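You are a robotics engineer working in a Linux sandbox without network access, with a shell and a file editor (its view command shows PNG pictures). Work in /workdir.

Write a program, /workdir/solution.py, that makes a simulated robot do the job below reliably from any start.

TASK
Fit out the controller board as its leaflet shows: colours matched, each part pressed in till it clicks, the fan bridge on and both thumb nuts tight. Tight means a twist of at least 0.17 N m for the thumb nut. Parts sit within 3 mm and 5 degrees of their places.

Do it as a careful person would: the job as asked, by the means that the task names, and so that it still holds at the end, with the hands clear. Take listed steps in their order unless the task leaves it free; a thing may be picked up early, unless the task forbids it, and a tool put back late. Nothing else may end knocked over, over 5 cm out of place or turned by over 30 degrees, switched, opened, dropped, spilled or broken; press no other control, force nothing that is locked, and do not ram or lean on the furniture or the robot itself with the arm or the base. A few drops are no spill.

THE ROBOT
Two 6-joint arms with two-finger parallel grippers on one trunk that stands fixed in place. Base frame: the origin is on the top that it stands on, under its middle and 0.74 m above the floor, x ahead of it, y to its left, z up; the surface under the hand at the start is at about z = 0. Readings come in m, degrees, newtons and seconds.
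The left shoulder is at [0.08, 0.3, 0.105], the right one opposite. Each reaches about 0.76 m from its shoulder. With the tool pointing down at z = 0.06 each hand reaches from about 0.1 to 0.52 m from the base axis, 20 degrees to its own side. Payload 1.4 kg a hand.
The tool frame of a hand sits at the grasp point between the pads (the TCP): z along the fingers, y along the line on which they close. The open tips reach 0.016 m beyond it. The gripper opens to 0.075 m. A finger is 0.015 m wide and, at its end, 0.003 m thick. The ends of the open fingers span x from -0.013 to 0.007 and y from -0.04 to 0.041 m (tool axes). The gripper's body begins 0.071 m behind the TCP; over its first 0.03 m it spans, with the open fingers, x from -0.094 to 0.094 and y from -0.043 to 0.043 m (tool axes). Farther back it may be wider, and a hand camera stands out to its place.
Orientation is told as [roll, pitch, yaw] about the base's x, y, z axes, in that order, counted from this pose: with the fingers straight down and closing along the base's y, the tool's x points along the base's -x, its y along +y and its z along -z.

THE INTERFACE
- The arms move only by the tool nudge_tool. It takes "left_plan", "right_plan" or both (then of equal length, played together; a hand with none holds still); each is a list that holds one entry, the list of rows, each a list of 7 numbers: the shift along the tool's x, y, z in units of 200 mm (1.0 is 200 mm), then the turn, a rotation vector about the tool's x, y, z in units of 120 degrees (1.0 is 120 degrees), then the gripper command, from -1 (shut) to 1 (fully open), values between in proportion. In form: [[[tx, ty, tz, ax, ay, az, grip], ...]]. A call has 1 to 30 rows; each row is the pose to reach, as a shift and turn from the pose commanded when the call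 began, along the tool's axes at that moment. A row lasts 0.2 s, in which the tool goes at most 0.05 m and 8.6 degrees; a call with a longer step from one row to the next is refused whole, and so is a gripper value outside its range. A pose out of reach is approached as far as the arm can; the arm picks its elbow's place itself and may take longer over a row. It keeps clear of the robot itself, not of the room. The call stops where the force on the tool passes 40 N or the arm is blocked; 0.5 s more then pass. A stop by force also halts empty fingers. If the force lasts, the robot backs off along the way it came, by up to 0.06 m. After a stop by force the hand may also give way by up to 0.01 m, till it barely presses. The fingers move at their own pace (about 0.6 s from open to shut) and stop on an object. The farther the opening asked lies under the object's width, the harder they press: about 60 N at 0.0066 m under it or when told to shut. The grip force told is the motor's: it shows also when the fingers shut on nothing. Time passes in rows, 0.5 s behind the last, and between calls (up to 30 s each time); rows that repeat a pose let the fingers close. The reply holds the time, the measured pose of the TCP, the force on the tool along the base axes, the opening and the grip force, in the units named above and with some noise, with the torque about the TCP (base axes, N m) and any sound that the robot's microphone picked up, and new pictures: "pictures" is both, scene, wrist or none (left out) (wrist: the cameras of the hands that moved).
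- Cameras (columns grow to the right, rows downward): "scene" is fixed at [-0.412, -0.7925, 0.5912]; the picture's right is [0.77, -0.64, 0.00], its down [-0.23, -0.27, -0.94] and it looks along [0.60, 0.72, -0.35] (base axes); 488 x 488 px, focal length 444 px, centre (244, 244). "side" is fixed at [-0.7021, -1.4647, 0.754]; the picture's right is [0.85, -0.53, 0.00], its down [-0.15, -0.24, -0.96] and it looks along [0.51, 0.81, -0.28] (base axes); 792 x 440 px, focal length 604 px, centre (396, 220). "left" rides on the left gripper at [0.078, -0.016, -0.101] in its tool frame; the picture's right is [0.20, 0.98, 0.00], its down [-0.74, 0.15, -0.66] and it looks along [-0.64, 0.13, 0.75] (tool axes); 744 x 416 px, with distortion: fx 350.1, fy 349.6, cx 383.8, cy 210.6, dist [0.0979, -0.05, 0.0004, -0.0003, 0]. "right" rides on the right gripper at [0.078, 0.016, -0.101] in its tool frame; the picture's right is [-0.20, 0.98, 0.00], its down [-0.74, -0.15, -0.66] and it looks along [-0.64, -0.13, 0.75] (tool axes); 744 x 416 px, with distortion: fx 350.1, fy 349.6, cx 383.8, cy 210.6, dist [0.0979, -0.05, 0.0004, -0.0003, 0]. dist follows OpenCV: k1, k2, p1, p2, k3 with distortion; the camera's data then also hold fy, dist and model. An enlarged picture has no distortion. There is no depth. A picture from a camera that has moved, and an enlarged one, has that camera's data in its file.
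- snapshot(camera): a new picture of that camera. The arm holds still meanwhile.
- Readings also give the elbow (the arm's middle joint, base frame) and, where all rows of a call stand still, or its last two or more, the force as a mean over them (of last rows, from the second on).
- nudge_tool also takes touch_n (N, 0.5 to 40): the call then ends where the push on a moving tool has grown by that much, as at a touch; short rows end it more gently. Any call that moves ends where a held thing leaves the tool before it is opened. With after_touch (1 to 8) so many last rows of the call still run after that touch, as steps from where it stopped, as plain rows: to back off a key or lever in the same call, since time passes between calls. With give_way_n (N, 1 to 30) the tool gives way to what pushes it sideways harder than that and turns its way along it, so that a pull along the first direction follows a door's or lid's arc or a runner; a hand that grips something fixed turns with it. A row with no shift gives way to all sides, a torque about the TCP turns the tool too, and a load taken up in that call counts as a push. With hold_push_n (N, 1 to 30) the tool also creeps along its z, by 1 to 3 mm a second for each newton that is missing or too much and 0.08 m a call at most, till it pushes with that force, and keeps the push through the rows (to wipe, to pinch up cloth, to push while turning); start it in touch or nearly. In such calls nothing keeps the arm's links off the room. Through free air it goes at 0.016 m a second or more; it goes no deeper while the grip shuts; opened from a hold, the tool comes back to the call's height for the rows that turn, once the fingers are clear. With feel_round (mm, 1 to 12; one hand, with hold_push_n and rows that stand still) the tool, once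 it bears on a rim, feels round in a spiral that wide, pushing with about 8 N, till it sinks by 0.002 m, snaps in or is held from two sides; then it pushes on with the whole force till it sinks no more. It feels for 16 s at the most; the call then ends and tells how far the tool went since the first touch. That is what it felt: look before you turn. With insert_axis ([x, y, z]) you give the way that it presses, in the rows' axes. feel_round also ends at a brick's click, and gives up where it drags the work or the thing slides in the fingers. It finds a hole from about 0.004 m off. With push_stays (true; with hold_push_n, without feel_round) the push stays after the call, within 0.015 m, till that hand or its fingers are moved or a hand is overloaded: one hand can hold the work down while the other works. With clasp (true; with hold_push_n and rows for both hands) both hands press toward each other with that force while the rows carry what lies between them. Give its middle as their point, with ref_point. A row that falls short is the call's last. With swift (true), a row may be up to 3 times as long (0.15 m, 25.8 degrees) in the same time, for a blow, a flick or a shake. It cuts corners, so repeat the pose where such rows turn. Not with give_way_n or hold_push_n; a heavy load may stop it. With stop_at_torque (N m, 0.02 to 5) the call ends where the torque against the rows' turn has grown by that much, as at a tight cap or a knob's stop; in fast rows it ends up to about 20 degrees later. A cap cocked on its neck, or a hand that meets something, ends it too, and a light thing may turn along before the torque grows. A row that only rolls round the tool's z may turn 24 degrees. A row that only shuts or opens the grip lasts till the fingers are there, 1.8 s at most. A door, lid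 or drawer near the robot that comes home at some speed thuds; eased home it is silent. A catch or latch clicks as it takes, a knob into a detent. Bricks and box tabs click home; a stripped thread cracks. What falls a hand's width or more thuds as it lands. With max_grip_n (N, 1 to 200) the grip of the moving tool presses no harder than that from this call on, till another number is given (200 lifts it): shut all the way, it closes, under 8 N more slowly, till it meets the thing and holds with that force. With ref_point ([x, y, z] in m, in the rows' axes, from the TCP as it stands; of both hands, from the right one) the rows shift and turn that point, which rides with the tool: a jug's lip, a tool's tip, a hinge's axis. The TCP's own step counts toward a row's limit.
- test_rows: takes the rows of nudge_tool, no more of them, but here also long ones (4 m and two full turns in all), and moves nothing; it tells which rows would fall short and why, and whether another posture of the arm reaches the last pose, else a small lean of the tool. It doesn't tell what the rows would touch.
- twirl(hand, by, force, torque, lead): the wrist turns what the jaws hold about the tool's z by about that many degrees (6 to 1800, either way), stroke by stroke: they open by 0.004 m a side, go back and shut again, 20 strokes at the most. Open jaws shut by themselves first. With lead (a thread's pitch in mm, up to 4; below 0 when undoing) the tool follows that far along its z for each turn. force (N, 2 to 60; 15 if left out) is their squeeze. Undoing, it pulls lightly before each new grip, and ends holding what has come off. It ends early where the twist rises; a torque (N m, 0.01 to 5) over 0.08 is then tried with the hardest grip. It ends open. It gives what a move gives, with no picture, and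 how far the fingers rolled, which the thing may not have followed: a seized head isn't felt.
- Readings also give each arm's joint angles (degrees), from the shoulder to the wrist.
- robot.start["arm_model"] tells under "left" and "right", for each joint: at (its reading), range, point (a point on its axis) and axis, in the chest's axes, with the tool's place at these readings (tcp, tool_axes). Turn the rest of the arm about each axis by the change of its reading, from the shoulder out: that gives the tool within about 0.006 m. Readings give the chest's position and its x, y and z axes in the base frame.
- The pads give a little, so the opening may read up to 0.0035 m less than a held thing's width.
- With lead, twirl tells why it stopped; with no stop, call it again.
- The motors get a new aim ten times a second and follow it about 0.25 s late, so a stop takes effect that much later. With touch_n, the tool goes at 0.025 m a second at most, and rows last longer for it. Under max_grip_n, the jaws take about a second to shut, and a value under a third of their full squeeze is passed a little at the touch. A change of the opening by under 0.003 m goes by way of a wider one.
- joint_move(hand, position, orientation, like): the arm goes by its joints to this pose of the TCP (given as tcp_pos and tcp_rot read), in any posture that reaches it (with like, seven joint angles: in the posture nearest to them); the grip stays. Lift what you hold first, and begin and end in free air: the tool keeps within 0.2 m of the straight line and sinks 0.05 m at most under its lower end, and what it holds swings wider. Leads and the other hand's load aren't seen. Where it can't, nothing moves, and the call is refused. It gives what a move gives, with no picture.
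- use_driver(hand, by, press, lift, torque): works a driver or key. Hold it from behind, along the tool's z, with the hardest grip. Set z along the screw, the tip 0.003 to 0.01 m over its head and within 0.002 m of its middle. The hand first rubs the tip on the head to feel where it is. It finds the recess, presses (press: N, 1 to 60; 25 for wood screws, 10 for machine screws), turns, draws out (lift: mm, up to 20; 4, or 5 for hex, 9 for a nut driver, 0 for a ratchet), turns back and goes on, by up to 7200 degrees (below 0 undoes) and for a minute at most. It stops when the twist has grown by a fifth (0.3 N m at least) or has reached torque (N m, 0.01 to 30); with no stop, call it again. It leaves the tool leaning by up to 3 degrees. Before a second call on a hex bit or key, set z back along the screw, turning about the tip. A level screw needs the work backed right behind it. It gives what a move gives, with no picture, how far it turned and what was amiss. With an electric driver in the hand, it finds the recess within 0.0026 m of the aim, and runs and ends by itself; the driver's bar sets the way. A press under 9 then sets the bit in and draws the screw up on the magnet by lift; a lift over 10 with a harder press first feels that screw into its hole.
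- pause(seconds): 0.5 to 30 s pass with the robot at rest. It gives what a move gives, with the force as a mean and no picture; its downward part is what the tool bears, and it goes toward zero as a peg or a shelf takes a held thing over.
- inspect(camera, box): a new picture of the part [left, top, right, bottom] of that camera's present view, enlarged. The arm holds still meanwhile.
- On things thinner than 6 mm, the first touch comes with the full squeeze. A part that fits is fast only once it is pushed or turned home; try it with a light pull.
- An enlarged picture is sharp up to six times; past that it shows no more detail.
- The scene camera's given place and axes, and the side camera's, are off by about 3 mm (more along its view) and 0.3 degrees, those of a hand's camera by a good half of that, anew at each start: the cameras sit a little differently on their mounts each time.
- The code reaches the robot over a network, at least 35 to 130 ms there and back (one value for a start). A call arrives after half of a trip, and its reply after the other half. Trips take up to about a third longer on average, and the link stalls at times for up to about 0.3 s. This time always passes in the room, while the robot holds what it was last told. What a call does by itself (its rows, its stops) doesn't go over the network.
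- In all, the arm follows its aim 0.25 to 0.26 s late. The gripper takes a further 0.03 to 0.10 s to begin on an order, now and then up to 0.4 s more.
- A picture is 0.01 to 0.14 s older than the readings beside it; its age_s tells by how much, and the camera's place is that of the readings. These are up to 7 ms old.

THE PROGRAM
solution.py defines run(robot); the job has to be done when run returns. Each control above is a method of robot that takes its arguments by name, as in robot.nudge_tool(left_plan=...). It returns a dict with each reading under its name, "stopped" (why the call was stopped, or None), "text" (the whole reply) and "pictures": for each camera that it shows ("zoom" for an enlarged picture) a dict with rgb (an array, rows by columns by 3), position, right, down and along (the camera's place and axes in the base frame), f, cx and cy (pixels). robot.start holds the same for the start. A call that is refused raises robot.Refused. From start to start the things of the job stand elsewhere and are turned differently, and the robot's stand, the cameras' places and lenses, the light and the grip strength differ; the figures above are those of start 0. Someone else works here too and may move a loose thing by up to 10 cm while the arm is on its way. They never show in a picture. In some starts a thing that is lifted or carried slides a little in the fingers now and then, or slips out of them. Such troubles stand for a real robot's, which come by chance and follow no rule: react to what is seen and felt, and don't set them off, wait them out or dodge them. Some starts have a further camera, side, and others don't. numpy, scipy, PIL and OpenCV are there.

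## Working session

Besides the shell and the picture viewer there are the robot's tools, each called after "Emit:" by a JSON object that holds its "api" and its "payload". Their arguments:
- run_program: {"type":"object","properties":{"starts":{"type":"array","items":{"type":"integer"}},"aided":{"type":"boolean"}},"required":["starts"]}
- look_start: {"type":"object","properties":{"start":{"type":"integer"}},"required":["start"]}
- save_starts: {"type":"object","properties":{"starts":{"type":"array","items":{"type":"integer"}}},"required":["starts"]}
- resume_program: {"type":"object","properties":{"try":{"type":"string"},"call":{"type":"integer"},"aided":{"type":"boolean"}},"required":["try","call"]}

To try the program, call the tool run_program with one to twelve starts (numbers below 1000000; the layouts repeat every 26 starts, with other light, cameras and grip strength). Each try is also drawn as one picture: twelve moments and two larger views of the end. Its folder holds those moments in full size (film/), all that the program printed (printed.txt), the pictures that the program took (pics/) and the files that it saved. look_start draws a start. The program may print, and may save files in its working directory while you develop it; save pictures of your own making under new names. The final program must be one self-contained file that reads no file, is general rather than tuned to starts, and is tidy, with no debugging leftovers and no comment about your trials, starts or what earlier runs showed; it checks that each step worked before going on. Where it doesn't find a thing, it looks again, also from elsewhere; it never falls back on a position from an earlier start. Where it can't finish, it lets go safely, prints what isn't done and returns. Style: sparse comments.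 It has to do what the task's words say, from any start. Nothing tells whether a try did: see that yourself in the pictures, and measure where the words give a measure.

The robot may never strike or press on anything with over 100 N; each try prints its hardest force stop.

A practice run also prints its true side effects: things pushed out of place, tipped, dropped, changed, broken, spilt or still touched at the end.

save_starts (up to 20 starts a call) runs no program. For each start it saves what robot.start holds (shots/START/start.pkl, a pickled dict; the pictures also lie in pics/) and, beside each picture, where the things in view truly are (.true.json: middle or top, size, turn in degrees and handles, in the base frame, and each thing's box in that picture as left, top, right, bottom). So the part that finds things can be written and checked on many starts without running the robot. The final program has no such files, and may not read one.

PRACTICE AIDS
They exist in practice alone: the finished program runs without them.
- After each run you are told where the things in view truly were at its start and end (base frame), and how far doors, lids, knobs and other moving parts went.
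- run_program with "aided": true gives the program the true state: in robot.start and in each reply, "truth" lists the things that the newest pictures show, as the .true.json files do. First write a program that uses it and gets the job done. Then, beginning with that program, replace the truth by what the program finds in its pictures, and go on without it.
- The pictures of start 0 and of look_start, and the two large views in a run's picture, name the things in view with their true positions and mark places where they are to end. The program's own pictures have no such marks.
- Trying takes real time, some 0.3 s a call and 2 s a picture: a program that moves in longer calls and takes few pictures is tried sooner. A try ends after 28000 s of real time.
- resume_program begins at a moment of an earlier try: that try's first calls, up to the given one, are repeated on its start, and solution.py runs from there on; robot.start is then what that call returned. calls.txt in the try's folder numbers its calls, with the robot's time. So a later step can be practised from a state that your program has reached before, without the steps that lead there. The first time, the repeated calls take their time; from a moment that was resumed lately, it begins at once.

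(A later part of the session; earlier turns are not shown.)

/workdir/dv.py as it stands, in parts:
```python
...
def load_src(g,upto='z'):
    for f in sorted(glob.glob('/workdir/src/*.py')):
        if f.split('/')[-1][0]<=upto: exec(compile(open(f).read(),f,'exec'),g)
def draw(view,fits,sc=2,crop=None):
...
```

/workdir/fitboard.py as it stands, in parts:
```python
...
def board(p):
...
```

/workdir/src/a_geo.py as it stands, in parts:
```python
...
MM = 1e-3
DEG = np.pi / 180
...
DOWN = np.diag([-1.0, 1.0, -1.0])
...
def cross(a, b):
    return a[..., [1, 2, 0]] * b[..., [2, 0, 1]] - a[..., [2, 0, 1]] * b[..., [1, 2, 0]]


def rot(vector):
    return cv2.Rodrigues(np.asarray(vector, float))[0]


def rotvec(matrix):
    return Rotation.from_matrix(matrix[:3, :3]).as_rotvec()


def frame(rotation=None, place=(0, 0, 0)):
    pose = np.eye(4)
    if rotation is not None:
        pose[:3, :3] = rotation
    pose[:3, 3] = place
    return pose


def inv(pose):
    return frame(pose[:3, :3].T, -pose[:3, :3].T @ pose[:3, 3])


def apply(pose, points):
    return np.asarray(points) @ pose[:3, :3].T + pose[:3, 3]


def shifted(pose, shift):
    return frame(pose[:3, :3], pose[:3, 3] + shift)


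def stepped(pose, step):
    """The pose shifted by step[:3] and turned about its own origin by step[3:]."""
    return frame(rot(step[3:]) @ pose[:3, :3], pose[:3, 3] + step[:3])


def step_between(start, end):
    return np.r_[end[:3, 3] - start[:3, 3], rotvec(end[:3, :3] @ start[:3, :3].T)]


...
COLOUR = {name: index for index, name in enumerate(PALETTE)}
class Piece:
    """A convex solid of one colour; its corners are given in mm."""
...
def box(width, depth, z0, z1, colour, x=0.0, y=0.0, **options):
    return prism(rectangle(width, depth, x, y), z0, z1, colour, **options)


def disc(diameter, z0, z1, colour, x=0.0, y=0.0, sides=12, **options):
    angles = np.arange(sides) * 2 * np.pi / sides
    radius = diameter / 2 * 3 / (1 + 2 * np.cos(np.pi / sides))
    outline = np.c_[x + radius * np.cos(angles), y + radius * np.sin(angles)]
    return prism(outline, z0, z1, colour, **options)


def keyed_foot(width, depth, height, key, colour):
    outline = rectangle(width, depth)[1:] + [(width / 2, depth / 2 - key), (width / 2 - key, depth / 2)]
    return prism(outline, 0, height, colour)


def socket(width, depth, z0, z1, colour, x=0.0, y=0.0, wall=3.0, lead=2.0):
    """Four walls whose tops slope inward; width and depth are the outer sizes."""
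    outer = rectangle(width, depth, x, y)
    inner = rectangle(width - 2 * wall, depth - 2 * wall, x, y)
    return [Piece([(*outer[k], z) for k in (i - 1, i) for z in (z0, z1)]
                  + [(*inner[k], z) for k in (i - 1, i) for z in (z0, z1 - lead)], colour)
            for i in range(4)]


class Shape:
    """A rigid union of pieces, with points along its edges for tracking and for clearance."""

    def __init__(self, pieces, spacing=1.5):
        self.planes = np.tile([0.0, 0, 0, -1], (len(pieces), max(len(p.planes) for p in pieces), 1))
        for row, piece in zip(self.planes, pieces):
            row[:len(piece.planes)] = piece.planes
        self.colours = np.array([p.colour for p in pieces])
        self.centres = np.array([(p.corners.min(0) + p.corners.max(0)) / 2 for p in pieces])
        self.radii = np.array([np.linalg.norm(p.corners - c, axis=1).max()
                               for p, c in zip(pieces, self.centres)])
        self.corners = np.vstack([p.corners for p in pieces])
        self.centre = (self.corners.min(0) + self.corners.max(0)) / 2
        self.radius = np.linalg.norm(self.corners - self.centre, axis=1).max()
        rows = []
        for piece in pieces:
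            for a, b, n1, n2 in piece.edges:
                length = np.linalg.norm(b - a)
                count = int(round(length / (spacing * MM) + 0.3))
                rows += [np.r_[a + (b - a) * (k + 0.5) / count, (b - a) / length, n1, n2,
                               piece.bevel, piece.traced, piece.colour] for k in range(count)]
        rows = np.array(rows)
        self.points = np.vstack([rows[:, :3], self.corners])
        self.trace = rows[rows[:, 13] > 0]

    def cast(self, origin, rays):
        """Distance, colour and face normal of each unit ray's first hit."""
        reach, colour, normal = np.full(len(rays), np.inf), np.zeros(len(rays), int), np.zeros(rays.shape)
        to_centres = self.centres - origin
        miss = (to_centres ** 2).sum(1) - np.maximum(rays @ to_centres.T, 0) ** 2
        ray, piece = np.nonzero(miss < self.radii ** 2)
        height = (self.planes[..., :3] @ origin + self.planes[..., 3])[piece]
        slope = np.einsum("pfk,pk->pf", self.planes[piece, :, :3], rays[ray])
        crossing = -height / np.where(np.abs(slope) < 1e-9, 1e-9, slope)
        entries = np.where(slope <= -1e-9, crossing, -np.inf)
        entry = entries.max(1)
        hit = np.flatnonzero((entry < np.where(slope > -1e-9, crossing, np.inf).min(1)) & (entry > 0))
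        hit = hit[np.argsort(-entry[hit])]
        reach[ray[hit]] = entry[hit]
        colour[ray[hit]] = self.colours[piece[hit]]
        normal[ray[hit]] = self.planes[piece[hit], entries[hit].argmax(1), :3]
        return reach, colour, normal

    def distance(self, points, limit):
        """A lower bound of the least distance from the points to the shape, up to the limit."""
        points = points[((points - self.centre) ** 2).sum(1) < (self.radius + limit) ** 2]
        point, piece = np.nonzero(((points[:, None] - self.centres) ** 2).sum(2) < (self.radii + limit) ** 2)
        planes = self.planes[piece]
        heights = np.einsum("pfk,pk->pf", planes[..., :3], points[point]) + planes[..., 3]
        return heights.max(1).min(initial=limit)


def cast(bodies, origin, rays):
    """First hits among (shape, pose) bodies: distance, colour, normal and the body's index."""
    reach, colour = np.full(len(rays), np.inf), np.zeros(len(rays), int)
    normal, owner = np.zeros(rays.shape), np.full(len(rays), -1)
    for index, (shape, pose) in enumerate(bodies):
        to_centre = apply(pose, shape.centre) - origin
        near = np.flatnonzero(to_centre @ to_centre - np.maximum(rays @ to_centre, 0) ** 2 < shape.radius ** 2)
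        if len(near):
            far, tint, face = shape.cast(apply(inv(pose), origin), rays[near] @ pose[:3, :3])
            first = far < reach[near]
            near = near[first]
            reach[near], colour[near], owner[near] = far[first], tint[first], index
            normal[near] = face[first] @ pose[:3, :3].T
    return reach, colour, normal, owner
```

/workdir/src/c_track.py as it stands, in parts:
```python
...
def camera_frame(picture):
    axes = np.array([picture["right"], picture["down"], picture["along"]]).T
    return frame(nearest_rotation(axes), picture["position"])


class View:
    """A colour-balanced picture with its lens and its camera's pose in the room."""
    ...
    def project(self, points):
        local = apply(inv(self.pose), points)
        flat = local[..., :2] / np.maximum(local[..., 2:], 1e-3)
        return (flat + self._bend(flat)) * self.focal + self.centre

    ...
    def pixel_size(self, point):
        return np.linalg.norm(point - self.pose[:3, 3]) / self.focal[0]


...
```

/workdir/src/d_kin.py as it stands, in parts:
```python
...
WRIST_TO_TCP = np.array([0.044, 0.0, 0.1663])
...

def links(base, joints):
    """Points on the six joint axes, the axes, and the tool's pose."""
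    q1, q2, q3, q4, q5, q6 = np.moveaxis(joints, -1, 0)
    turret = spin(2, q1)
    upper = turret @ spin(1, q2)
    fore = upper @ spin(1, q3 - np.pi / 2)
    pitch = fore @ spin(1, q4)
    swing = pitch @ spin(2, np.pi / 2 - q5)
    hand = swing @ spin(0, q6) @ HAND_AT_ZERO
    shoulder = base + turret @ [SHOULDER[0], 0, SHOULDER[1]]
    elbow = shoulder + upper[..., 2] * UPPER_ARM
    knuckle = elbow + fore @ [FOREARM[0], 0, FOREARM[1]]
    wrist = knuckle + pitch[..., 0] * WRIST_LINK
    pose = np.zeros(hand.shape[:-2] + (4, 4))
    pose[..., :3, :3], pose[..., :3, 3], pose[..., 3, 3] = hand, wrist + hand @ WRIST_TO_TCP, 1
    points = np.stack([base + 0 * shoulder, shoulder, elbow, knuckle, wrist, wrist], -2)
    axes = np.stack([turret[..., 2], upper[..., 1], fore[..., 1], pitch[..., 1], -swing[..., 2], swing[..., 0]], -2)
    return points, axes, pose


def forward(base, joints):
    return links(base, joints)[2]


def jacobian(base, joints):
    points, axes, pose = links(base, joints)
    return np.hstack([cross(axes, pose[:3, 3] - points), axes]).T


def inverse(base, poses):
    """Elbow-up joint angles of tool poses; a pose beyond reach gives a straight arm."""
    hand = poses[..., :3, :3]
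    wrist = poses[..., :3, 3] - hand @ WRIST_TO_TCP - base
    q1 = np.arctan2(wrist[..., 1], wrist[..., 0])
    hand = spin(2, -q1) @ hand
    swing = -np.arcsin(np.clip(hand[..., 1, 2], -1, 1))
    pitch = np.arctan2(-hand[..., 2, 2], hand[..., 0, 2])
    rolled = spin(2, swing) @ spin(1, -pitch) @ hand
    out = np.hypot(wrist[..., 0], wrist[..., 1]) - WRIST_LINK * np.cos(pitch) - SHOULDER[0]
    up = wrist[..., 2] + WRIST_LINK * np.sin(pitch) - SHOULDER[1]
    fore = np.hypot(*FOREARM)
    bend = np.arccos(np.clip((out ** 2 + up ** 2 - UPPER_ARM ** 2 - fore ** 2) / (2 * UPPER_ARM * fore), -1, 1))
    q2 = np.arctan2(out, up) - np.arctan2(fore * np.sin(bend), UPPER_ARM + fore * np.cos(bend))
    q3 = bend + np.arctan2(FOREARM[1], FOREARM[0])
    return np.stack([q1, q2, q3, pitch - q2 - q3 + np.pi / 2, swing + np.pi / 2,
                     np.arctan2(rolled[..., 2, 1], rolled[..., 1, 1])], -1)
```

View /workdir/v/a.png

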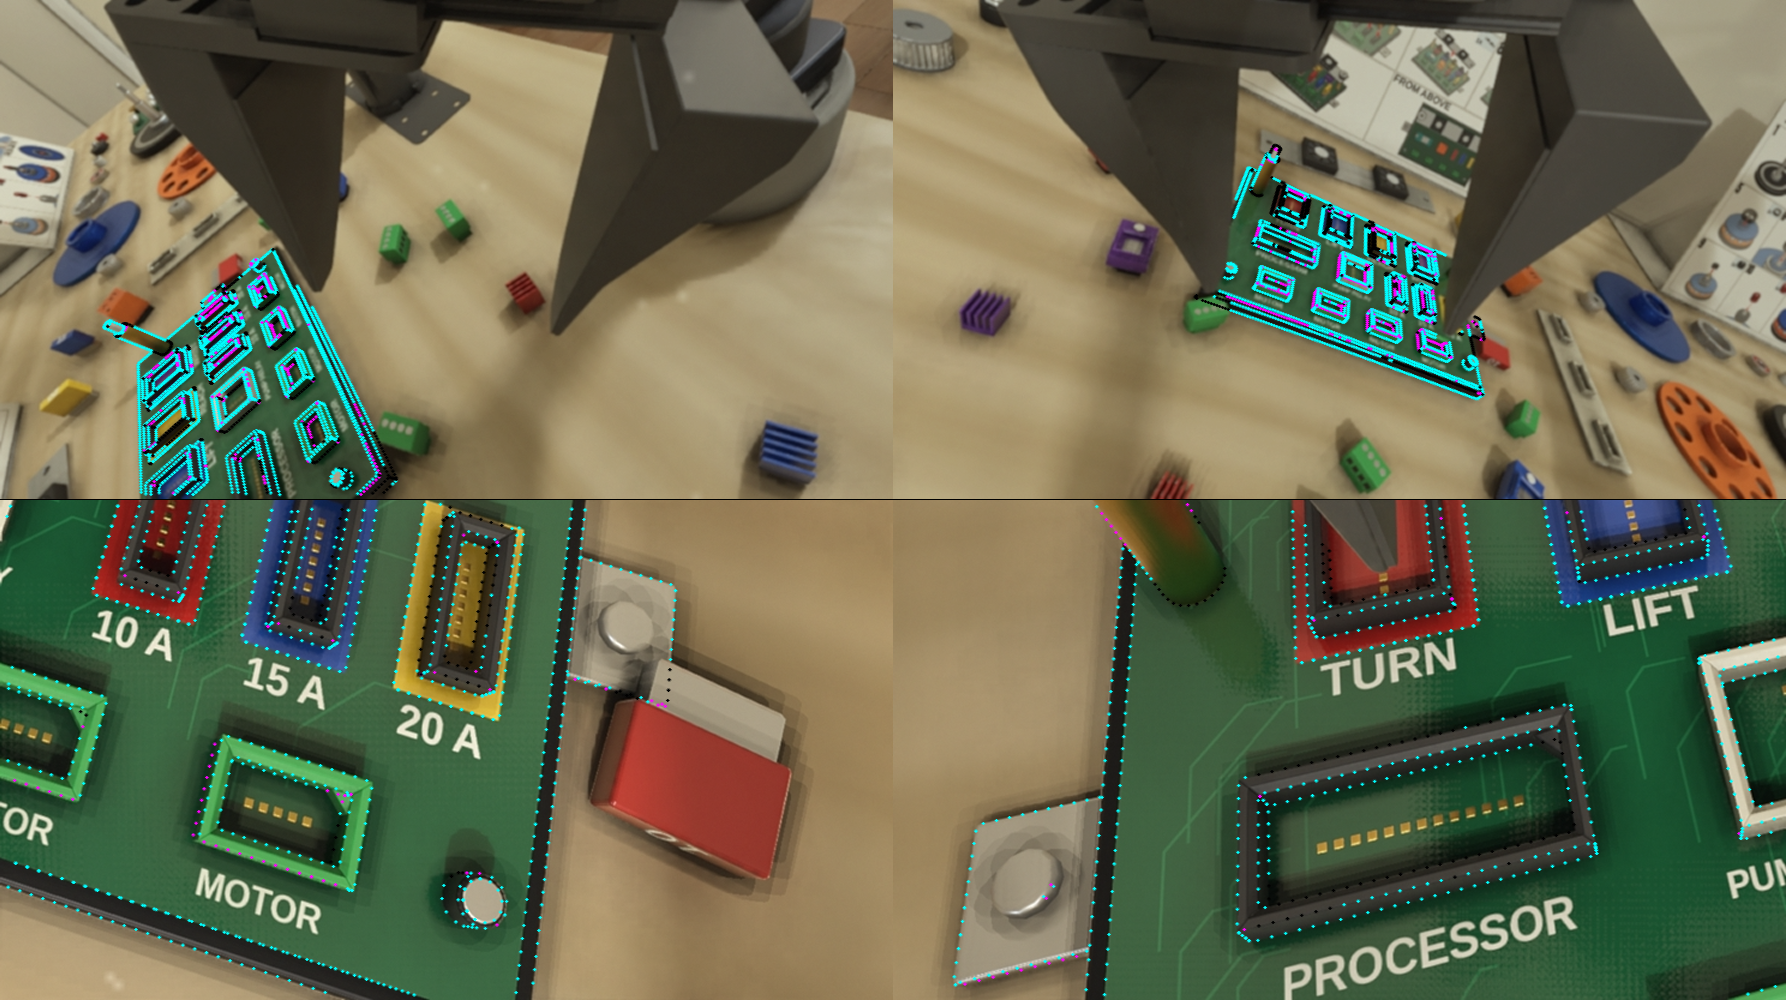

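```bash
cd /workdir; cat > src/b_models.py <<'E'


# ---------------------------------------------------------------- the kit and the gripper

PCB_TOP = 11.0
FOOT = 7.6
RIM = 6.9
STANDOFF = 38.2
STUD = 10.3
DRIVER_COLOURS = ("red", "blue", "yellow", "purple")
FUSE_COLOURS = ("red", "blue", "yellow")
COLUMNS = (-69, -23, 23, 69)
FUSE_COLUMNS = (38, 66, 94)
STUD_PLACES = ((-102, 44), (102, 44))


class Kind:
    """A kind of part. Its grips are boxes (width, depth, z0, z1, x) in mm that the jaws may take."""

    def __init__(self, name, colour, pieces, grips, symmetry=1, spacing=1.0):
        self.name, self.colour, self.symmetry = name, COLOUR[colour], symmetry
        self.shape = Shape(pieces, spacing)
        self.grips = np.array(grips, float) * MM
        self.turns = [frame(rot(Z * 2 * np.pi * k / symmetry)) for k in range(symmetry)]
        self.rests = self._rests()

    def _rests(self):
        """The poses in which the part can lie on the table, the upright one first."""
        corners, weight = self.shape.corners, self.shape.centre
        hull = ConvexHull(corners)
        found = [(-Z, 0.0)]
        for simplex, plane in zip(hull.simplices, hull.equations):
            shares = np.linalg.solve(np.c_[(corners[simplex[1:]] - corners[simplex[0]]).T, plane[:3]],
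                                     weight - corners[simplex[0]])[:2]
            known = any(turn[:3, :3] @ plane[:3] @ normal > 0.97 for turn in self.turns for normal, _ in found)
            if shares.min() > -1e-6 and shares.sum() < 1 + 1e-6 and not known:
                found.append((plane[:3], plane[3]))
        return [frame(Rotation.align_vectors(-Z, normal)[0].as_matrix(), -offset * Z) for normal, offset in found]


def driver(colour):
    top = FOOT + 10.3
    return Kind(f"{colour} driver module", colour, [
        keyed_foot(18, 28, FOOT, 4.2, "black"), box(23, 33, FOOT, top, colour, bevel=0.6),
        *socket(19.2, 19.2, top, top + 3.9, colour, y=5, wall=2.25, lead=1.0),
        box(10.3, 10.3, top, top + 0.1, "steel", y=5), disc(6.5, top, top + 1.3, "white", y=-11.1),
    ], [(23, 33, FOOT, top, 0)])


def heat_sink(colour):
    fins = [box(1.15, 14, 4.6, 17, colour, x=3.21 * k) for k in range(-2, 3)]
    return Kind(f"{colour} heat sink", colour, [box(14, 14, 0, 4.6, colour, bevel=0.3)] + fins,
                [(14, 14, 6, 17, 0)], symmetry=2)


def fuse(colour):
    return Kind(f"{colour} fuse", colour, [box(6, 24, 0, FOOT, "steel"), box(9, 29, FOOT, 28.6, colour, bevel=0.6)],
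                [(9, 29, 11, 28.6, 0)], symmetry=2)


DRIVERS = [driver(colour) for colour in DRIVER_COLOURS]
HEAT_SINKS = [heat_sink(colour) for colour in DRIVER_COLOURS]
FUSES = [fuse(colour) for colour in FUSE_COLOURS]
TERMINAL = Kind("terminal block", "green", [
    keyed_foot(20, 11, FOOT, 3.5, "green"), box(23, 13.8, FOOT, 20.5, "green", bevel=0.5),
    *(disc(3.7, 20.5, 20.7, "steel", 5.12 * (k - 1.5), 1.6, sides=8) for k in range(4)),
    *(box(3, 0.2, 10.4, 15.2, "black", 5.12 * (k - 1.5), -6.9) for k in range(4)),
], [(23, 13.8, 9, 20.5, 0)], spacing=0.8)
PROCESSOR = Kind("processor module", "teal", [
    keyed_foot(46, 16, FOOT, 4, "black"), box(52, 22, FOOT, 16.2, "teal", bevel=0.6),
    box(22, 16, 16.2, 19, "steel", x=5, bevel=0.3), box(7.3, 9.2, 16.2, 19.3, "steel", x=-22.5, bevel=0.5),
], [(52, 22, FOOT, 16.2, 0)])
RELAY = Kind("relay", "orange", [
    keyed_foot(22, 22, FOOT, 4, "black"), box(26, 26, FOOT, 31.7, "orange", bevel=0.6),
    disc(4, 31.7, 31.9, "black", 8.2, 8.2, sides=8),
], [(26, 26, 12, 31.7, 0)])
BRIDGE = Kind("fan bridge", "black", [box(222, 40, 0, 2.4, "steel")] + [piece for side in (-1, 1) for piece in (
    box(39.7, 39.7, 2.4, 14, "black", 46 * side, bevel=0.6), disc(16.2, 14, 14.3, "white", 46 * side, sides=16),
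    disc(7, 2.4, 2.45, "black", 102 * side))],
    [(39.7, 39.7, 2.4, 14, 46 * side) for side in (-1, 1)], symmetry=2, spacing=2.0)
NUT = Kind("thumb nut", "steel", [
    disc(16, 0, 1.2, "black"), disc(24.5, 1.2, 12.4, "steel", sides=24), disc(6.8, 12.4, 12.45, "black"),
], [(24.5, 24.5, 1.2, 12.4, 0)], symmetry=24)
KINDS = DRIVERS + HEAT_SINKS + [TERMINAL, PROCESSOR, RELAY] + FUSES + [BRIDGE, NUT]


def board_pieces():
    """The empty board: x to the right, y to the back, the origin on top of its middle."""
    pieces = [box(231.7, 151.6, -PCB_TOP, -3, "black"), box(224, 144, -3, 0, "pcb")]
    for x, colour in zip(COLUMNS, DRIVER_COLOURS):
        pieces += [box(31.2, 41.4, 0, 0.05, colour, x, 44), *socket(23.8, 33.8, 0, RIM, "black", x, 44),
                   *socket(25.8, 16.8, 0, RIM, "green", x, -52)]
    for x, colour in zip(FUSE_COLUMNS, FUSE_COLOURS):
        pieces += [box(19.2, 36.3, 0, 0.05, colour, x, -8), *socket(11.8, 29.8, 0, RIM, "black", x, -8)]
    pieces += socket(51.8, 21.8, 0, RIM, "black", -66, -8) + socket(27.8, 27.8, 0, RIM, "white", -4, -8)
    for x, y in STUD_PLACES:
        pieces += [disc(10.8, 0, STANDOFF, "brass", x, y), disc(6, STANDOFF, STANDOFF + STUD, "steel", x, y),
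                   disc(8, 0, 7.6, "black", x, -56), disc(6.4, 7.6, 7.7, "steel", x, -56),
                   box(22, 23.6, -PCB_TOP, 2 - PCB_TOP, "steel", 127 * np.sign(x)),
                   disc(9, 2 - PCB_TOP, 5 - PCB_TOP, "steel", 127 * np.sign(x), traced=False)]
    return pieces


def finger_pieces(side, sections, **options):
    """Sections are (z, least x, thickness, set-back of the inner face); side is +1 or -1."""
    rings = [[(x, side * y, z) for x, y in ((6.1, back), (6.1, thick), (least, back / 2), (least, back / 2 + 1))]
             for z, least, thick, back in sections]
    return [Piece(a + b, "finger", **options) for a, b in zip(rings, rings[1:])]


FINGER_ENDS = ((14.6, -5.6, 2.9, 0), (-9.6, -25.4, 7, 1.4), (-27.2, -42.2, 13.7, 2.9))
FINGER_ROOTS = ((-27.2, -43, 14, 2), (-42, -70, 22, 0), (-52, -98, 27, 0), (-70, -98, 27, 0))
BOARD = Shape(board_pieces(), 2.5)
FINGERS = {side: Shape(finger_pieces(side, FINGER_ENDS) + finger_pieces(side, FINGER_ROOTS, traced=False), 1.5)
           for side in (-1, 1)}
PALM = Shape([box(110, 92, -90, -59, "finger", x=-43), disc(60, -200, -90, "finger", x=-44, sides=8)], 6)
CAMERA_CASE = Shape([box(34, 80, -128, -93, "finger", x=86)], 6)
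E
sed -i 's/wall=3.0, lead=2.0/wall=2.6, lead=1.1/' src/a_geo.py
python - <<'E'
import re
s=open('/workdir/src/d_kin.py').read()
s=s.replace("def links(base, joints):","def links(joints):").replace("shoulder = base + turret","shoulder = turret").replace("base + 0 * shoulder","0 * shoulder")
s=s.replace("def forward(base, joints):\n    return links(base, joints)","def forward(joints):\n    return links(joints)").replace("def jacobian(base, joints):\n    points, axes, pose = links(base, joints)","def jacobian(joints):\n    points, axes, pose = links(joints)")
s=s.replace("def inverse(base, poses):","def inverse(poses):").replace(" @ WRIST_TO_TCP - base"," @ WRIST_TO_TCP")
open('/workdir/src/d_kin.py','w').write(s)
E
cat > cal3.py <<'E'
from dv import *
t=time.time(); load_src(globals(),'d'); print(time.time()-t)
for k in KINDS: print(k.name,len(k.shape.trace),[ (r[2,:3].round(2).tolist(),round(r[2,3]*1e3,1)) for r in k.rests] if 'red' in k.name or k.name.split()[0] not in DRIVER_COLOURS else '')
D=[x for x in pickle.load(open('v/cal1.pkl','rb')) if x['quality']>.55]
B0=frame(rot(Z*-88.3*DEG),[0.3225,-0.0895,0.011])
FO={'left':np.array([-.7,-.8,-.1])*MM,'right':np.array([-1.1,.4,2.2])*MM}
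for x in D:
    x['foot']=frame(None,[.06,.3 if x['h']=='left' else -.3,0]); x['M']=frame(None,-FO[x['h']])@inv(x['foot']@forward(x['q']))@x['cam']; x['rel']=inv(x['cam'])@x['B']
def sag(q):
    pts,ax,T=links(q); tau=lambda j,c:ax[j]@np.cross(c-pts[j],-Z)
    c=pts[4]+T[:3,2]*.055+T[:3,0]*.005
    return np.array([0,0,tau(2,c),tau(3,c),tau(4,c),0])
for x in D: x['sag']=sag(x['q'])
N=dict(B=3,st=3,ol=6,orr=6,sag=6,ml=6,mr=6,pl=6,pr=6); SD=dict(B=[50,50,20],st=[5,1,1],ol=[3,1,1,3,1.5,3],orr=[3,1,1,3,1.5,3],sag=[20]*6,ml=[.7]*3+[.2]*3,mr=[.7]*3+[.2]*3,pl=[2,2,2,.5,.5,.01],pr=[2,2,2,.5,.5,.01])
def res(p,use,show=False):
    g={k:np.zeros(n) for k,n in N.items()}; i=0; pr=[]
    for k in use: g[k]=p[i:i+N[k]]; i+=N[k]; pr+=list(g[k]/SD[k])
    B=stepped(B0,np.r_[g['B'][:2]*MM,0,0,0,g['B'][2]*DEG]); out=[]; U=np.array([MM]*3+[DEG]*3)
    St=frame(rot(np.r_[g['st'][1:],0]*DEG),Z*g['st'][0]*MM)
    for x in D:
        l=x['h']=='left'
        q=x['q']+DEG*(g['ol' if l else 'orr']+g['sag']*x['sag'])
        C=St@stepped(x['foot'],g['pl' if l else 'pr']*U)@forward(q)@stepped(x['M'],g['ml' if l else 'mr']*U)
        out.append(step_between(B,C@x['rel'])/U)
    if show: print('  rms',np.sqrt((np.array(out)**2).mean(0)).round(2),{k:g[k].round(2).tolist() for k in use})
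    return np.r_[np.ravel(np.array(out)/[.7,.7,.7,.15,.15,.15])*.5,pr]
for use in ('B st ol orr','B st ol orr sag','B st ol orr ml mr','B st ol orr sag ml mr','B st ol orr sag ml mr pl pr'):
    use=use.split(); r=least_squares(res,np.zeros(sum(N[k] for k in use)),args=(use,)); res(r.x,use,True)
E
python cal3.py
```

```text
0.892709493637085
red driver module 1040 [([0.0, 0.0, 1.0], np.float64(-0.0)), ([0.95, 0.0, 0.31], np.float64(8.5)), ([-0.0, -1.0, 0.0], np.float64(16.5)), ([-1.0, 0.0, 0.0], np.float64(11.5)), ([1.0, 0.0, 0.0], np.float64(11.5)), ([0.0, 1.0, 0.0], np.float64(16.5)), ([0.0, 0.95, 0.31], np.float64(13.3)), ([-0.95, 0.0, 0.31], np.float64(8.5)), ([-0.0, -0.9, -0.44], np.float64(22.7)), ([-0.0, 0.0, -1.0], np.float64(21.8)), ([-0.0, -0.95, 0.31], np.float64(13.3))]
blue driver module 1040 
yellow driver module 1040 
purple driver module 1040 
red heat sink 692 [([0.0, 0.0, 1.0], np.float64(-0.0)), ([-0.0, 0.0, -1.0], np.float64(17.0)), ([0.0, 1.0, 0.0], np.float64(7.0)), ([1.0, 0.0, -0.0], np.float64(7.0))]
blue heat sink 692 
yellow heat sink 692 
purple heat sink 692 
terminal block 790 [([0.0, 0.0, 1.0], np.float64(-0.0)), ([-0.0, -1.0, 0.0], np.float64(6.9)), ([1.0, 0.0, 0.0], np.float64(11.5)), ([-1.0, 0.0, 0.0], np.float64(11.5)), ([0.0, 1.0, 0.04], np.float64(6.6)), ([0.0, 0.03, -1.0], np.float64(20.7))]
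processor module 864 [([0.0, 0.0, 1.0], np.float64(-0.0)), ([-0.0, -1.0, 0.0], np.float64(11.0)), ([1.0, 0.0, 0.02], np.float64(25.9)), ([-0.0, -0.93, 0.37], np.float64(7.4)), ([-1.0, 0.0, 0.0], np.float64(26.0)), ([0.0, 1.0, 0.0], np.float64(11.0)), ([0.93, 0.0, 0.37], np.float64(21.4)), ([0.0, 0.93, 0.37], np.float64(7.4)), ([-0.93, 0.0, 0.37], np.float64(21.4)), ([-0.0, -0.68, -0.73], np.float64(19.3)), ([-0.01, 0.0, -1.0], np.float64(19.1)), ([0.0, 0.68, -0.73], np.float64(19.3))]
relay 548 [([0.0, 0.0, 1.0], np.float64(-0.0)), ([0.0, 0.01, -1.0], np.float64(31.8)), ([-0.57, -0.57, 0.6], np.float64(10.2)), ([-0.0, -1.0, 0.0], np.float64(13.0)), ([1.0, 0.0, 0.0], np.float64(13.0)), ([0.0, 1.0, 0.0], np.float64(13.0)), ([-1.0, 0.0, 0.0], np.float64(13.0))]
red fuse 388 [([0.0, 0.0, 1.0], np.float64(-0.0)), ([-0.0, -1.0, 0.0], np.float64(14.5)), ([-1.0, 0.0, 0.0], np.float64(4.5)), ([-0.0, 0.0, -1.0], np.float64(28.6))]
blue fuse 388 
yellow fuse 388 
fan bridge 1076 [([0.0, 0.0, 1.0], np.float64(-0.0)), ([0.0, 1.0, -0.01], np.float64(20.0)), ([-0.0, 0.0, -1.0], np.float64(14.3))]
thumb nut 672 [([0.0, 0.0, 1.0], np.float64(-0.0)), ([-0.99, 0.13, -0.0], np.float64(12.2)), ([-0.0, 0.0, -1.0], np.float64(12.4))]
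  rms [1.5  1.18 0.72 0.19 0.19 0.14] {'B': [1.21, -19.84, -3.44], 'st': [-0.82, 0.18, -0.35], 'ol': [-1.74, 0.11, 0.19, -2.58, 0.09, -2.42], 'orr': [-2.19, 0.15, 0.43, 1.49, 0.47, 2.02]}
  rms [0.97 0.87 0.79 0.16 0.15 0.14] {'B': [-0.53, -20.22, -3.49], 'st': [-2.98, 0.18, -0.57], 'ol': [-1.85, 0.18, 0.47, -2.35, 0.22, -2.52], 'orr': [-2.15, 0.07, 0.86, 1.86, 0.39, 2.11], 'sag': [-0.0, -0.0, -2.47, 7.82, 11.09, 0.0]}
  rms [0.85 0.77 0.69 0.16 0.18 0.14] {'B': [0.5, -19.47, -3.53], 'st': [-3.16, 0.1, -0.34], 'ol': [-1.81, 0.14, 0.03, -2.34, 0.05, -2.37], 'orr': [-2.1, -0.0, 0.37, 1.68, 0.49, 2.2], 'ml': [-0.75, 0.14, -1.83, -0.0, -0.09, -0.02], 'mr': [-0.73, 0.07, -1.23, -0.13, -0.09, -0.02]}
  rms [0.71 0.77 0.76 0.13 0.14 0.14] {'B': [-0.29, -19.7, -3.54], 'st': [-3.33, 0.11, -0.5], 'ol': [-1.83, 0.12, 0.5, -2.36, 0.17, -2.42], 'orr': [-2.1, -0.01, 0.8, 1.84, 0.43, 2.23], 'sag': [-0.0, -0.0, -2.12, 6.28, 8.1, -0.0], 'ml': [-0.75, 0.11, -0.9, -0.03, 0.01, -0.01], 'mr': [-0.75, 0.01, -0.32, -0.13, -0.0, -0.01]}
  rms [0.65 0.68 0.45 0.12 0.13 0.13] {'B': [-0.81, -20.24, -3.51], 'st': [-2.09, 0.22, -0.63], 'ol': [-2.06, 0.85, -0.07, -2.59, 0.13, -2.67], 'orr': [-1.85, 0.49, 0.3, 1.88, 0.36, 2.44], 'sag': [-0.0, -0.0, -1.16, 6.24, 10.21, -0.0], 'ml': [-0.96, -0.05, 0.04, -0.0, 0.06, 0.02], 'mr': [-0.81, 0.12, 0.07, -0.14, 0.03, -0.03], 'pl': [-0.18, 2.51, 0.38, -0.3, -0.01, -0.0], 'pr': [0.18, -2.48, -0.71, 0.0, -0.17, -0.0]}
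```

```bash
cd /workdir
python - <<'E'
s=open('/workdir/src/a_geo.py').read()
a=s.index("    def distance(self, points, limit):"); b=s.index("def cast(bodies")
s=s[:a].rstrip()+"\n\n\n"+s[b:]
s=s.replace('''    def __init__(self, pieces, spacing=1.5):
''','''    def __init__(self, pieces, spacing=1.5):
        self.pieces = pieces
''').replace("        self.points = np.vstack([rows[:, :3], self.corners])\n","").replace("with points along its edges for tracking and for clearance","with points along its edges for tracking")
s=s.replace('''    def cast(self, origin, rays):''','''    def skin(self, spacing):
        """Points all over the pieces' surfaces, about that many mm apart."""
        points = []
        for piece in self.pieces:
            for triangle in piece.corners[ConvexHull(piece.corners).simplices]:
                count = int(np.ptp(triangle, axis=0).max() / (spacing * MM) * 2) + 1
                points += [np.array([i, j, count - i - j]) @ triangle / count
                           for i in range(count + 1) for j in range(count + 1 - i)]
        points = np.vstack([self.corners, points])
        _, first = np.unique(np.round(points / (spacing * MM)), axis=0, return_index=True)
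        return np.vstack([np.unique(self.corners, axis=0), points[first]])

    def cast(self, origin, rays):''')
s=s.replace('''def shifted(pose, shift):
    return frame(pose[:3, :3], pose[:3, 3] + shift)
''','''def shifted(poses, shift):
    poses = poses.copy()
    poses[..., :3, 3] += shift
    return poses
''')
open('/workdir/src/a_geo.py','w').write(s)
E
cat > src/e_arm.py <<'E'


# ---------------------------------------------------------------- one arm and its camera

WIDE_OPEN = 0.075
JOINT_PLAY = np.array([0.3, 0.65, -0.6, 0.35, 0.35, 0.35]) * DEG
SHAKE = (3, -2.5, 2, -1.6, 1.3, -1, 0.6, 0)
CAMERA_LOOKS = np.array([-0.643, 0.133, 0.754])


class Halted(Exception):
    """A move ended early."""


class Shot:
    """A picture with what is needed to place it again after a new calibration."""

    def __init__(self, arm, picture):
        self.arm, self.picture, self.joints, self.gap = arm, picture, arm.joints, arm.gap
        self.mount = inv(arm.reading) @ camera_frame(picture)

    def tool(self):
        return self.arm.pose_at(self.joints)

    def camera(self):
        return self.tool() @ shifted(self.mount, self.arm.mount_error)

    def view(self):
        return View(self.picture, self.camera(), self.arm.gains)

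    def gripper(self, gap=None):
        tool, half = self.tool(), (gap or self.gap) / 2
        return [(FINGERS[side], tool @ frame(place=Y * side * half)) for side in FINGERS] + [(PALM, tool)]


class Arm:
    """Joint angles are as the motors read them; poses are true ones, as far as calibrated."""

    def __init__(self, robot, side):
        self.robot, self.side, self.sign = robot, side, 1 if side == "left" else -1
        self.foot = frame(place=(0.06, 0.3 * self.sign, 0))
        self.stand, self.offsets, self.hand = self.foot, np.zeros(6), np.eye(4)
        self.mount_error, self.gains = np.zeros(3), np.ones(3)
        self.opening = WIDE_OPEN
        self.read(robot.start)
        self.first_shot = Shot(self, robot.start["pictures"][side])
        self.aim = None

    def read(self, reply):
        turn = Rotation.from_euler("xyz", reply[f"{self.side}_tcp_rot"], degrees=True).as_matrix()
        self.reading = frame(turn @ DOWN, reply[f"{self.side}_tcp_pos"])
        self.joints = inverse(inv(self.foot) @ self.reading)
        self.gap = reply[f"{self.side}_finger_gap"]
        self.reply = reply

    def pose_at(self, joints):
        return self.stand @ forward(joints + self.offsets) @ self.hand

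    def joints_for(self, poses):
        return inverse(inv(self.stand) @ poses @ inv(self.hand)) - self.offsets

    @property
    def pose(self):
        return self.pose_at(self.joints)

    def anchor(self):
        """Makes the commanded pose known again by commanding the present one."""
        self.aim = np.clip(self.joints, JOINT_RANGE[0] + DEG / 2, JOINT_RANGE[1] - DEG / 2)
        pose = self.foot @ forward(self.aim)
        angles = Rotation.from_matrix(pose[:3, :3] @ DOWN).as_euler("xyz", degrees=True)
        self.read(self.robot.joint_move(hand=self.side, position=pose[:3, 3].tolist(), orientation=angles.tolist()))

    def rows(self, path):
        """The rows of one call through these joint angles, from the present aim."""
        grip = 2 * self.opening / WIDE_OPEN - 1
        steps = inv(forward(self.aim)) @ forward(np.array(path))
        return [[*(step[:3, 3] / 0.2).tolist(), *(rotvec(step) / (120 * DEG)).tolist(), grip] for step in steps]

    def divide(self, stations, pace):
        """Joint angles for each row through the stations, at most pace apart."""
        path, last = [], self.aim
        for station in np.clip(stations, JOINT_RANGE[0] + DEG / 2, JOINT_RANGE[1] - DEG / 2):
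            poses = forward(np.linspace(last, station, 7))
            steps = np.array([step_between(a, b) for a, b in zip(poses, poses[1:])])
            share = max(np.linalg.norm(steps[:, :3], axis=1).max() / pace,
                        np.linalg.norm(steps[:, 3:], axis=1).max() / (8 * DEG))
            path += list(np.linspace(last, station, int(6 * share) + 2)[1:])
            last = station
        return path

    def play(self, stations, pace=0.04, **options):
        """Moves through the joint angles; gives the replies' text."""
        if self.aim is None:
            self.anchor()
        path, text = self.divide(stations, pace), ""
        while path:
            turns = np.abs(np.array(path[:30]) - self.aim).sum(1)
            count = max(1, int(np.cumprod(turns < 170 * DEG).sum()))
            plan = {f"{self.side}_plan": [self.rows(path[:count])]}
            self.read(self.robot.nudge_tool(pictures="none", **plan, **options))
            self.aim, path, text = path[count - 1], path[count:], text + self.reply["text"]
            if self.reply["stopped"] or "out of reach" in self.reply["text"]:
                self.aim = None
                raise Halted(self.reply["stopped"] or "out of reach")
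        return text

    def line(self, start, end, step=0.01):
        """Joint angles along a straight line of the tool."""
        change = step_between(start, end)
        count = int(np.linalg.norm(change[:3]) / step) + 1
        return list(self.joints_for(np.array([stepped(start, change * k / count) for k in range(1, count + 1)])))

    def settling(self, joints, strength=1.0):
        """A dying shake that takes the joints' friction out of where the arm comes to rest."""
        return [joints + JOINT_PLAY * swing * strength for swing in SHAKE]

    def pushing(self, joints, force):
        """The aim that makes the tool at these joint angles push with this force."""
        return joints + jacobian(joints + self.offsets)[:3].T @ force / JOINT_STIFFNESS

    def grip(self, opening, **options):
        self.opening = opening
        return self.play([self.joints if self.aim is None else self.aim] * 3, **options)

    def snapshot(self):
        return Shot(self, self.robot.snapshot(camera=self.side)["pictures"][self.side])

    def zoom(self, point, radius):
        """An enlarged shot of the ball round the point."""
        whole = self.first_shot
        view = View(whole.picture, self.pose @ shifted(whole.mount, self.mount_error), self.gains)
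        half = view.size / 2 * np.clip(radius / view.pixel_size(point) / (view.size[1] / 2), 0.2, 0.9)
        middle = np.clip(view.project(point), half, view.size - half)
        corners = [int(value) for value in (*(middle - half), *(middle + half))]
        return Shot(self, self.robot.inspect(camera=self.side, box=corners)["pictures"]["zoom"])
E
cat > build.py <<'E'
import glob,sys
s=''.join(open(f).read() for f in sorted(glob.glob('/workdir/src/*.py')))
for f in sys.argv[1:]: s+='\n\n'+open(f).read()
open('/workdir/solution.py','w').write(s)
print(len(s.split('\n')),'lines')
E
cat > x1.py <<'E'
import sys,pickle,time
sys.path.insert(0,'/workdir')
from dv import draw
np.set_printoptions(precision=2,suppress=True,linewidth=170)
U=np.array([MM]*3+[DEG]*3)
LOG=open('log.txt','w')
def log(*a): print(*a,file=LOG,flush=True)
def extra(t): return [l for l in t.split('\n') if l and not l.startswith(('left_','right_','chest','t:','right joints','left joints'))]
B0=frame(rot(Z*-91.83*DEG),[0.323,-0.109,0.011])
def setup(robot):
    R=Arm(robot,'right'); R.stand=frame(rot(np.array([.1,-.34,0])*DEG),Z*-3.16*MM)@R.foot
    R.offsets=np.array([-2.1,0,.37,1.68,.49,2.2])*DEG; R.hand=frame(place=np.array([-.73,.07,-1.23])*MM); R.mount_error=np.array([1.1,-.4,-2.2])*MM
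    return R
def part_pose(x,y,yaw): return frame(rot(Z*yaw*DEG),[x,y,0])
def grasp(kind,axis,sign,lean=0,gi=0):
    w,d,z0,z1,x=kind.grips[gi]; y=sign*(X,Y)[axis]; z=rot(y*lean*DEG)@-Z; Rr=np.c_[cross(y,z),y,z]
    g=np.array([x,0,max((z0+z1)/2,z1-9*MM)]); G=frame(Rr,g-Rr@np.array([-1,0,10.5])*MM)
    low=apply(G,np.array([[7,0,16],[-6,0,16]])*MM)[:,2].min()
    return shifted(G,Z*max(0,z0+1*MM-low)),(w,d)[axis]
def margin(a,T):
    q=a.joints_for(T); return min((q-JOINT_RANGE[0]).min(),(JOINT_RANGE[1]-q).min(),q[2]-30*DEG,142*DEG-q[2])
NP=[0]
def show(view,fits):
    NP[0]+=1; cv2.imwrite(f'fit{NP[0]:03d}.jpg',draw(view,fits,1.3))
def travel(a,T,h=0.10):
    P=a.pose; up=lambda T:np.clip(a.joints_for(shifted(T,Z*max(0,h-T[2,3]))),JOINT_RANGE[0]+2*DEG,JOINT_RANGE[1]-2*DEG)
    q=a.joints_for(T); a.play([up(P),up(T),q]+a.settling(q))
def pick(a,kind,P,G,width,others=(),hover=0.025):
    a.opening=min(width+0.018,0.075); travel(a,shifted(P@G,Z*hover))
    s=a.zoom(apply(P,kind.shape.centre),kind.shape.radius+0.012); v=s.view()
    F=Fit([v],kind.shape,P,[.004,.004,.002,.01,.01,.05],s.gripper()+list(others),spans=(6,4,2,1,.6)); show(v,[F])
    log('pick',kind.name,F.quality,step_between(P,F.pose)/U); P=F.pose; T=P@G
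    q=a.joints_for(T); a.play(a.line(a.pose_at(a.aim),shifted(T,Z*.004))+a.settling(q,.6)); log(' at grasp',step_between(T,a.pose)/U,a.reply['right_ft_force'])
    log(extra(a.grip(0)),a.gap,a.reply['right_grip_force'],step_between(T,a.pose)/U)
    H=inv(a.pose)@P
    a.play(a.line(T,shifted(T,Z*hover)))
    return H
def sight(a,kind,H,host,hp,others,r=0.03):
    s=a.zoom(apply(a.pose@H,kind.shape.centre*[1,1,0]),r); v=s.view(); T=s.tool(); w=None
    F=Fit([v],kind.shape,T@H,[.003]*3+[.05]*3,s.gripper()+[(host,hp)]+others,spans=(3,2,1,.6))
    FB=Fit([v],host,hp,[.003]*3+[.005]*3,s.gripper()+[(kind.shape,F.pose)]+others,spans=(3,2,1,.6)); show(v,[F,FB])
    log(' sight',round(F.quality,2),round(FB.quality,2),'inhand',step_between(H,inv(T)@F.pose)/U,'host',step_between(hp,FB.pose)/U)
    return inv(T)@F.pose,FB.pose
def insert(a,kind,H,host,hp,seat,others,width,depth=RIM,off=(0,0),wig=1.5):
    tgt=lambda h:shifted(hp@seat,Z*h*MM+np.r_[off,0]*MM)@inv(H)
    travel(a,tgt(depth+14))
    H,hp=sight(a,kind,H,host,hp,others)
    q=a.joints_for(tgt(depth+3)); a.play([q]+a.settling(q))
    H,hp=sight(a,kind,H,host,hp,others)
    err=lambda:step_between(hp@seat,a.pose@H)/U
    log(' hover err',err())
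    n=12; path=[a.joints_for(shifted(tgt(depth+2-(depth+4)*k/n),wig*MM*np.array([np.cos(k*2.2),np.sin(k*2.2),0]))) for k in range(n+1)]+[a.joints_for(tgt(-2))]
    log(extra(a.play(path)),' after descent',err(),a.reply['right_ft_force'])
    q=a.joints_for(tgt(0.5))
    for f in (4,8,12,16,20,25,30):
        t=a.play([a.pushing(q,-Z*f)]*2); log('  f',f,err(),a.reply['right_ft_force'],extra(t))
        if 'click' in t: break
        if err()[2]>depth-2 and f>=8: break
    H2,hp=sight(a,kind,H,host,hp,others); H=H2; log(' seated',err())
    a.play([a.joints]); a.grip(width+0.007); a.play(a.line(a.pose,shifted(a.pose,Z*0.03)))
    return hp
def choose(a,kind,P,S,axes=(0,1)):
    c=[]
    for axis in axes:
      for sign in(1,-1):
        for lean in (0,10,-10,20,-20,30,-30):
          for gi in range(len(kind.grips)):
            G,w=grasp(kind,axis,sign,lean,gi)
            mp=[min(margin(a,shifted(P@t@G,Z*h)) for h in(0,.025)) for t in kind.turns]; ms=[min(margin(a,shifted(S@t@G,Z*h)) for h in(0,.025)) for t in kind.turns]
            if min(max(mp),max(ms))>3*DEG: c.append((abs(lean)+axis*.1,len(c),G,w,P@kind.turns[np.argmax(mp)],kind.turns[np.argmax(ms)],(axis,sign,lean)))
    c=min(c); log('grasp',c[-1]); return c[2:6]
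def run(robot):
    a=setup(robot); others=[]
    at=lambda u,v,z=0:frame(place=np.array([u,v,z])*MM)
    for kind,P,seat,off in ((DRIVERS[3],part_pose(.261,.064,99),at(69,44),(0,0)),(HEAT_SINKS[3],part_pose(.192,.105,91),at(0,5,17.9),(0,0)),(RELAY,part_pose(.401,-.292,31),at(-4,-8),(1.5,0)),(TERMINAL,part_pose(.168,-.109,-132),at(-23,-52),(0,1.5)),(FUSES[1],part_pose(.462,-.305,70),at(66,-8),(0,0))):
        sink='sink' in kind.name
        host,hp=(DRIVERS[3].shape,B0@at(69,44)) if sink else (BOARD,B0)
        G,w,P,turn=choose(a,kind,P,hp@seat,(1,) if kind is DRIVERS[3] or kind is TERMINAL else (0,1))
        try:
            H=pick(a,kind,P,G,w)
            insert(a,kind,H,host,hp,seat@turn,[(BOARD,B0)] if sink else others,w,3.9 if sink else RIM,off)
        except Halted as e:
            log('HALT',e,a.reply['text']); a.grip(w+.008); a.play(a.line(a.pose,shifted(a.pose,Z*0.03)))
        others.append((kind.shape,hp@seat))
E
python build.py x1.py; python -c "import solution"
```

```text
795 lines
```

Emit:
{"api": "run_program", "payload": {"starts": [0]}}

```text
start 0: the program ran to its end; ended at 176 s after 111 calls; force stops 0; side effects: none; picture: runs/012_start0/film.png
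truly, at the start (base frame, m): fan bridge middle [0.482, -0.095, 0.007], turned -80.0 degrees; red driver module middle [0.343, 0.108, 0.011], turned 56.0 degrees; red heat sink middle [0.132, -0.008, 0.009], turned 78.0 degrees; blue driver module middle [0.181, -0.225, 0.011], turned 56.0 degrees; blue heat sink middle [0.113, 0.11, 0.009], turned -151.0 degrees; yellow driver module middle [0.498, 0.196, 0.011], turned 128.0 degrees; yellow heat sink middle [0.438, 0.126, 0.009], turned 13.0 degrees; purple driver module middle [0.261, 0.064, 0.011], turned 99.0 degrees; purple heat sink middle [0.192, 0.105, 0.009], turned 91.0 degrees; terminal block middle [0.127, -0.086, 0.011], turned -100.0 degrees; terminal block middle [0.229, 0.006, 0.011], turned 126.0 degrees; terminal block middle [0.168, -0.109, 0.011], turned -132.0 degrees; terminal block middle [0.236, -0.247, 0.011], turned -32.0 degrees; processor module middle [0.439, 0.197, 0.01], turned 89.0 degrees; relay middle [0.401, -0.292, 0.016], turned 31.0 degrees; red fuse middle [0.302, -0.242, 0.005], turned 179.0 degrees
truly, at the end (base frame, m): fan bridge middle [0.482, -0.095, 0.007], turned -80.0 degrees; red driver module middle [0.343, 0.108, 0.011], turned 56.0 degrees; red heat sink middle [0.132, -0.008, 0.009], turned 78.0 degrees; blue driver module middle [0.181, -0.225, 0.011], turned 56.0 degrees; blue heat sink middle [0.113, 0.11, 0.009], turned -151.0 degrees; yellow driver module middle [0.498, 0.196, 0.011], turned 128.0 degrees; yellow heat sink middle [0.438, 0.126, 0.009], turned 13.0 degrees; purple driver module middle [0.367, -0.169, 0.024], turned -90.0 degrees; purple heat sink middle [0.446, -0.219, 0.009], turned 42.0 degrees; terminal block middle [0.127, -0.086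, 0.011], turned -100.0 degrees; terminal block middle [0.229, 0.006, 0.011], turned 126.0 degrees; terminal block middle [0.271, -0.077, 0.023], turned -90.0 degrees; terminal block middle [0.236, -0.247, 0.011], turned -32.0 degrees; processor module middle [0.439, 0.197, 0.01], turned 89.0 degrees; relay middle [0.421, -0.286, 0.016], turned 30.0 degrees; red fuse middle [0.302, -0.242, 0.005], turned 179.0 degrees
```

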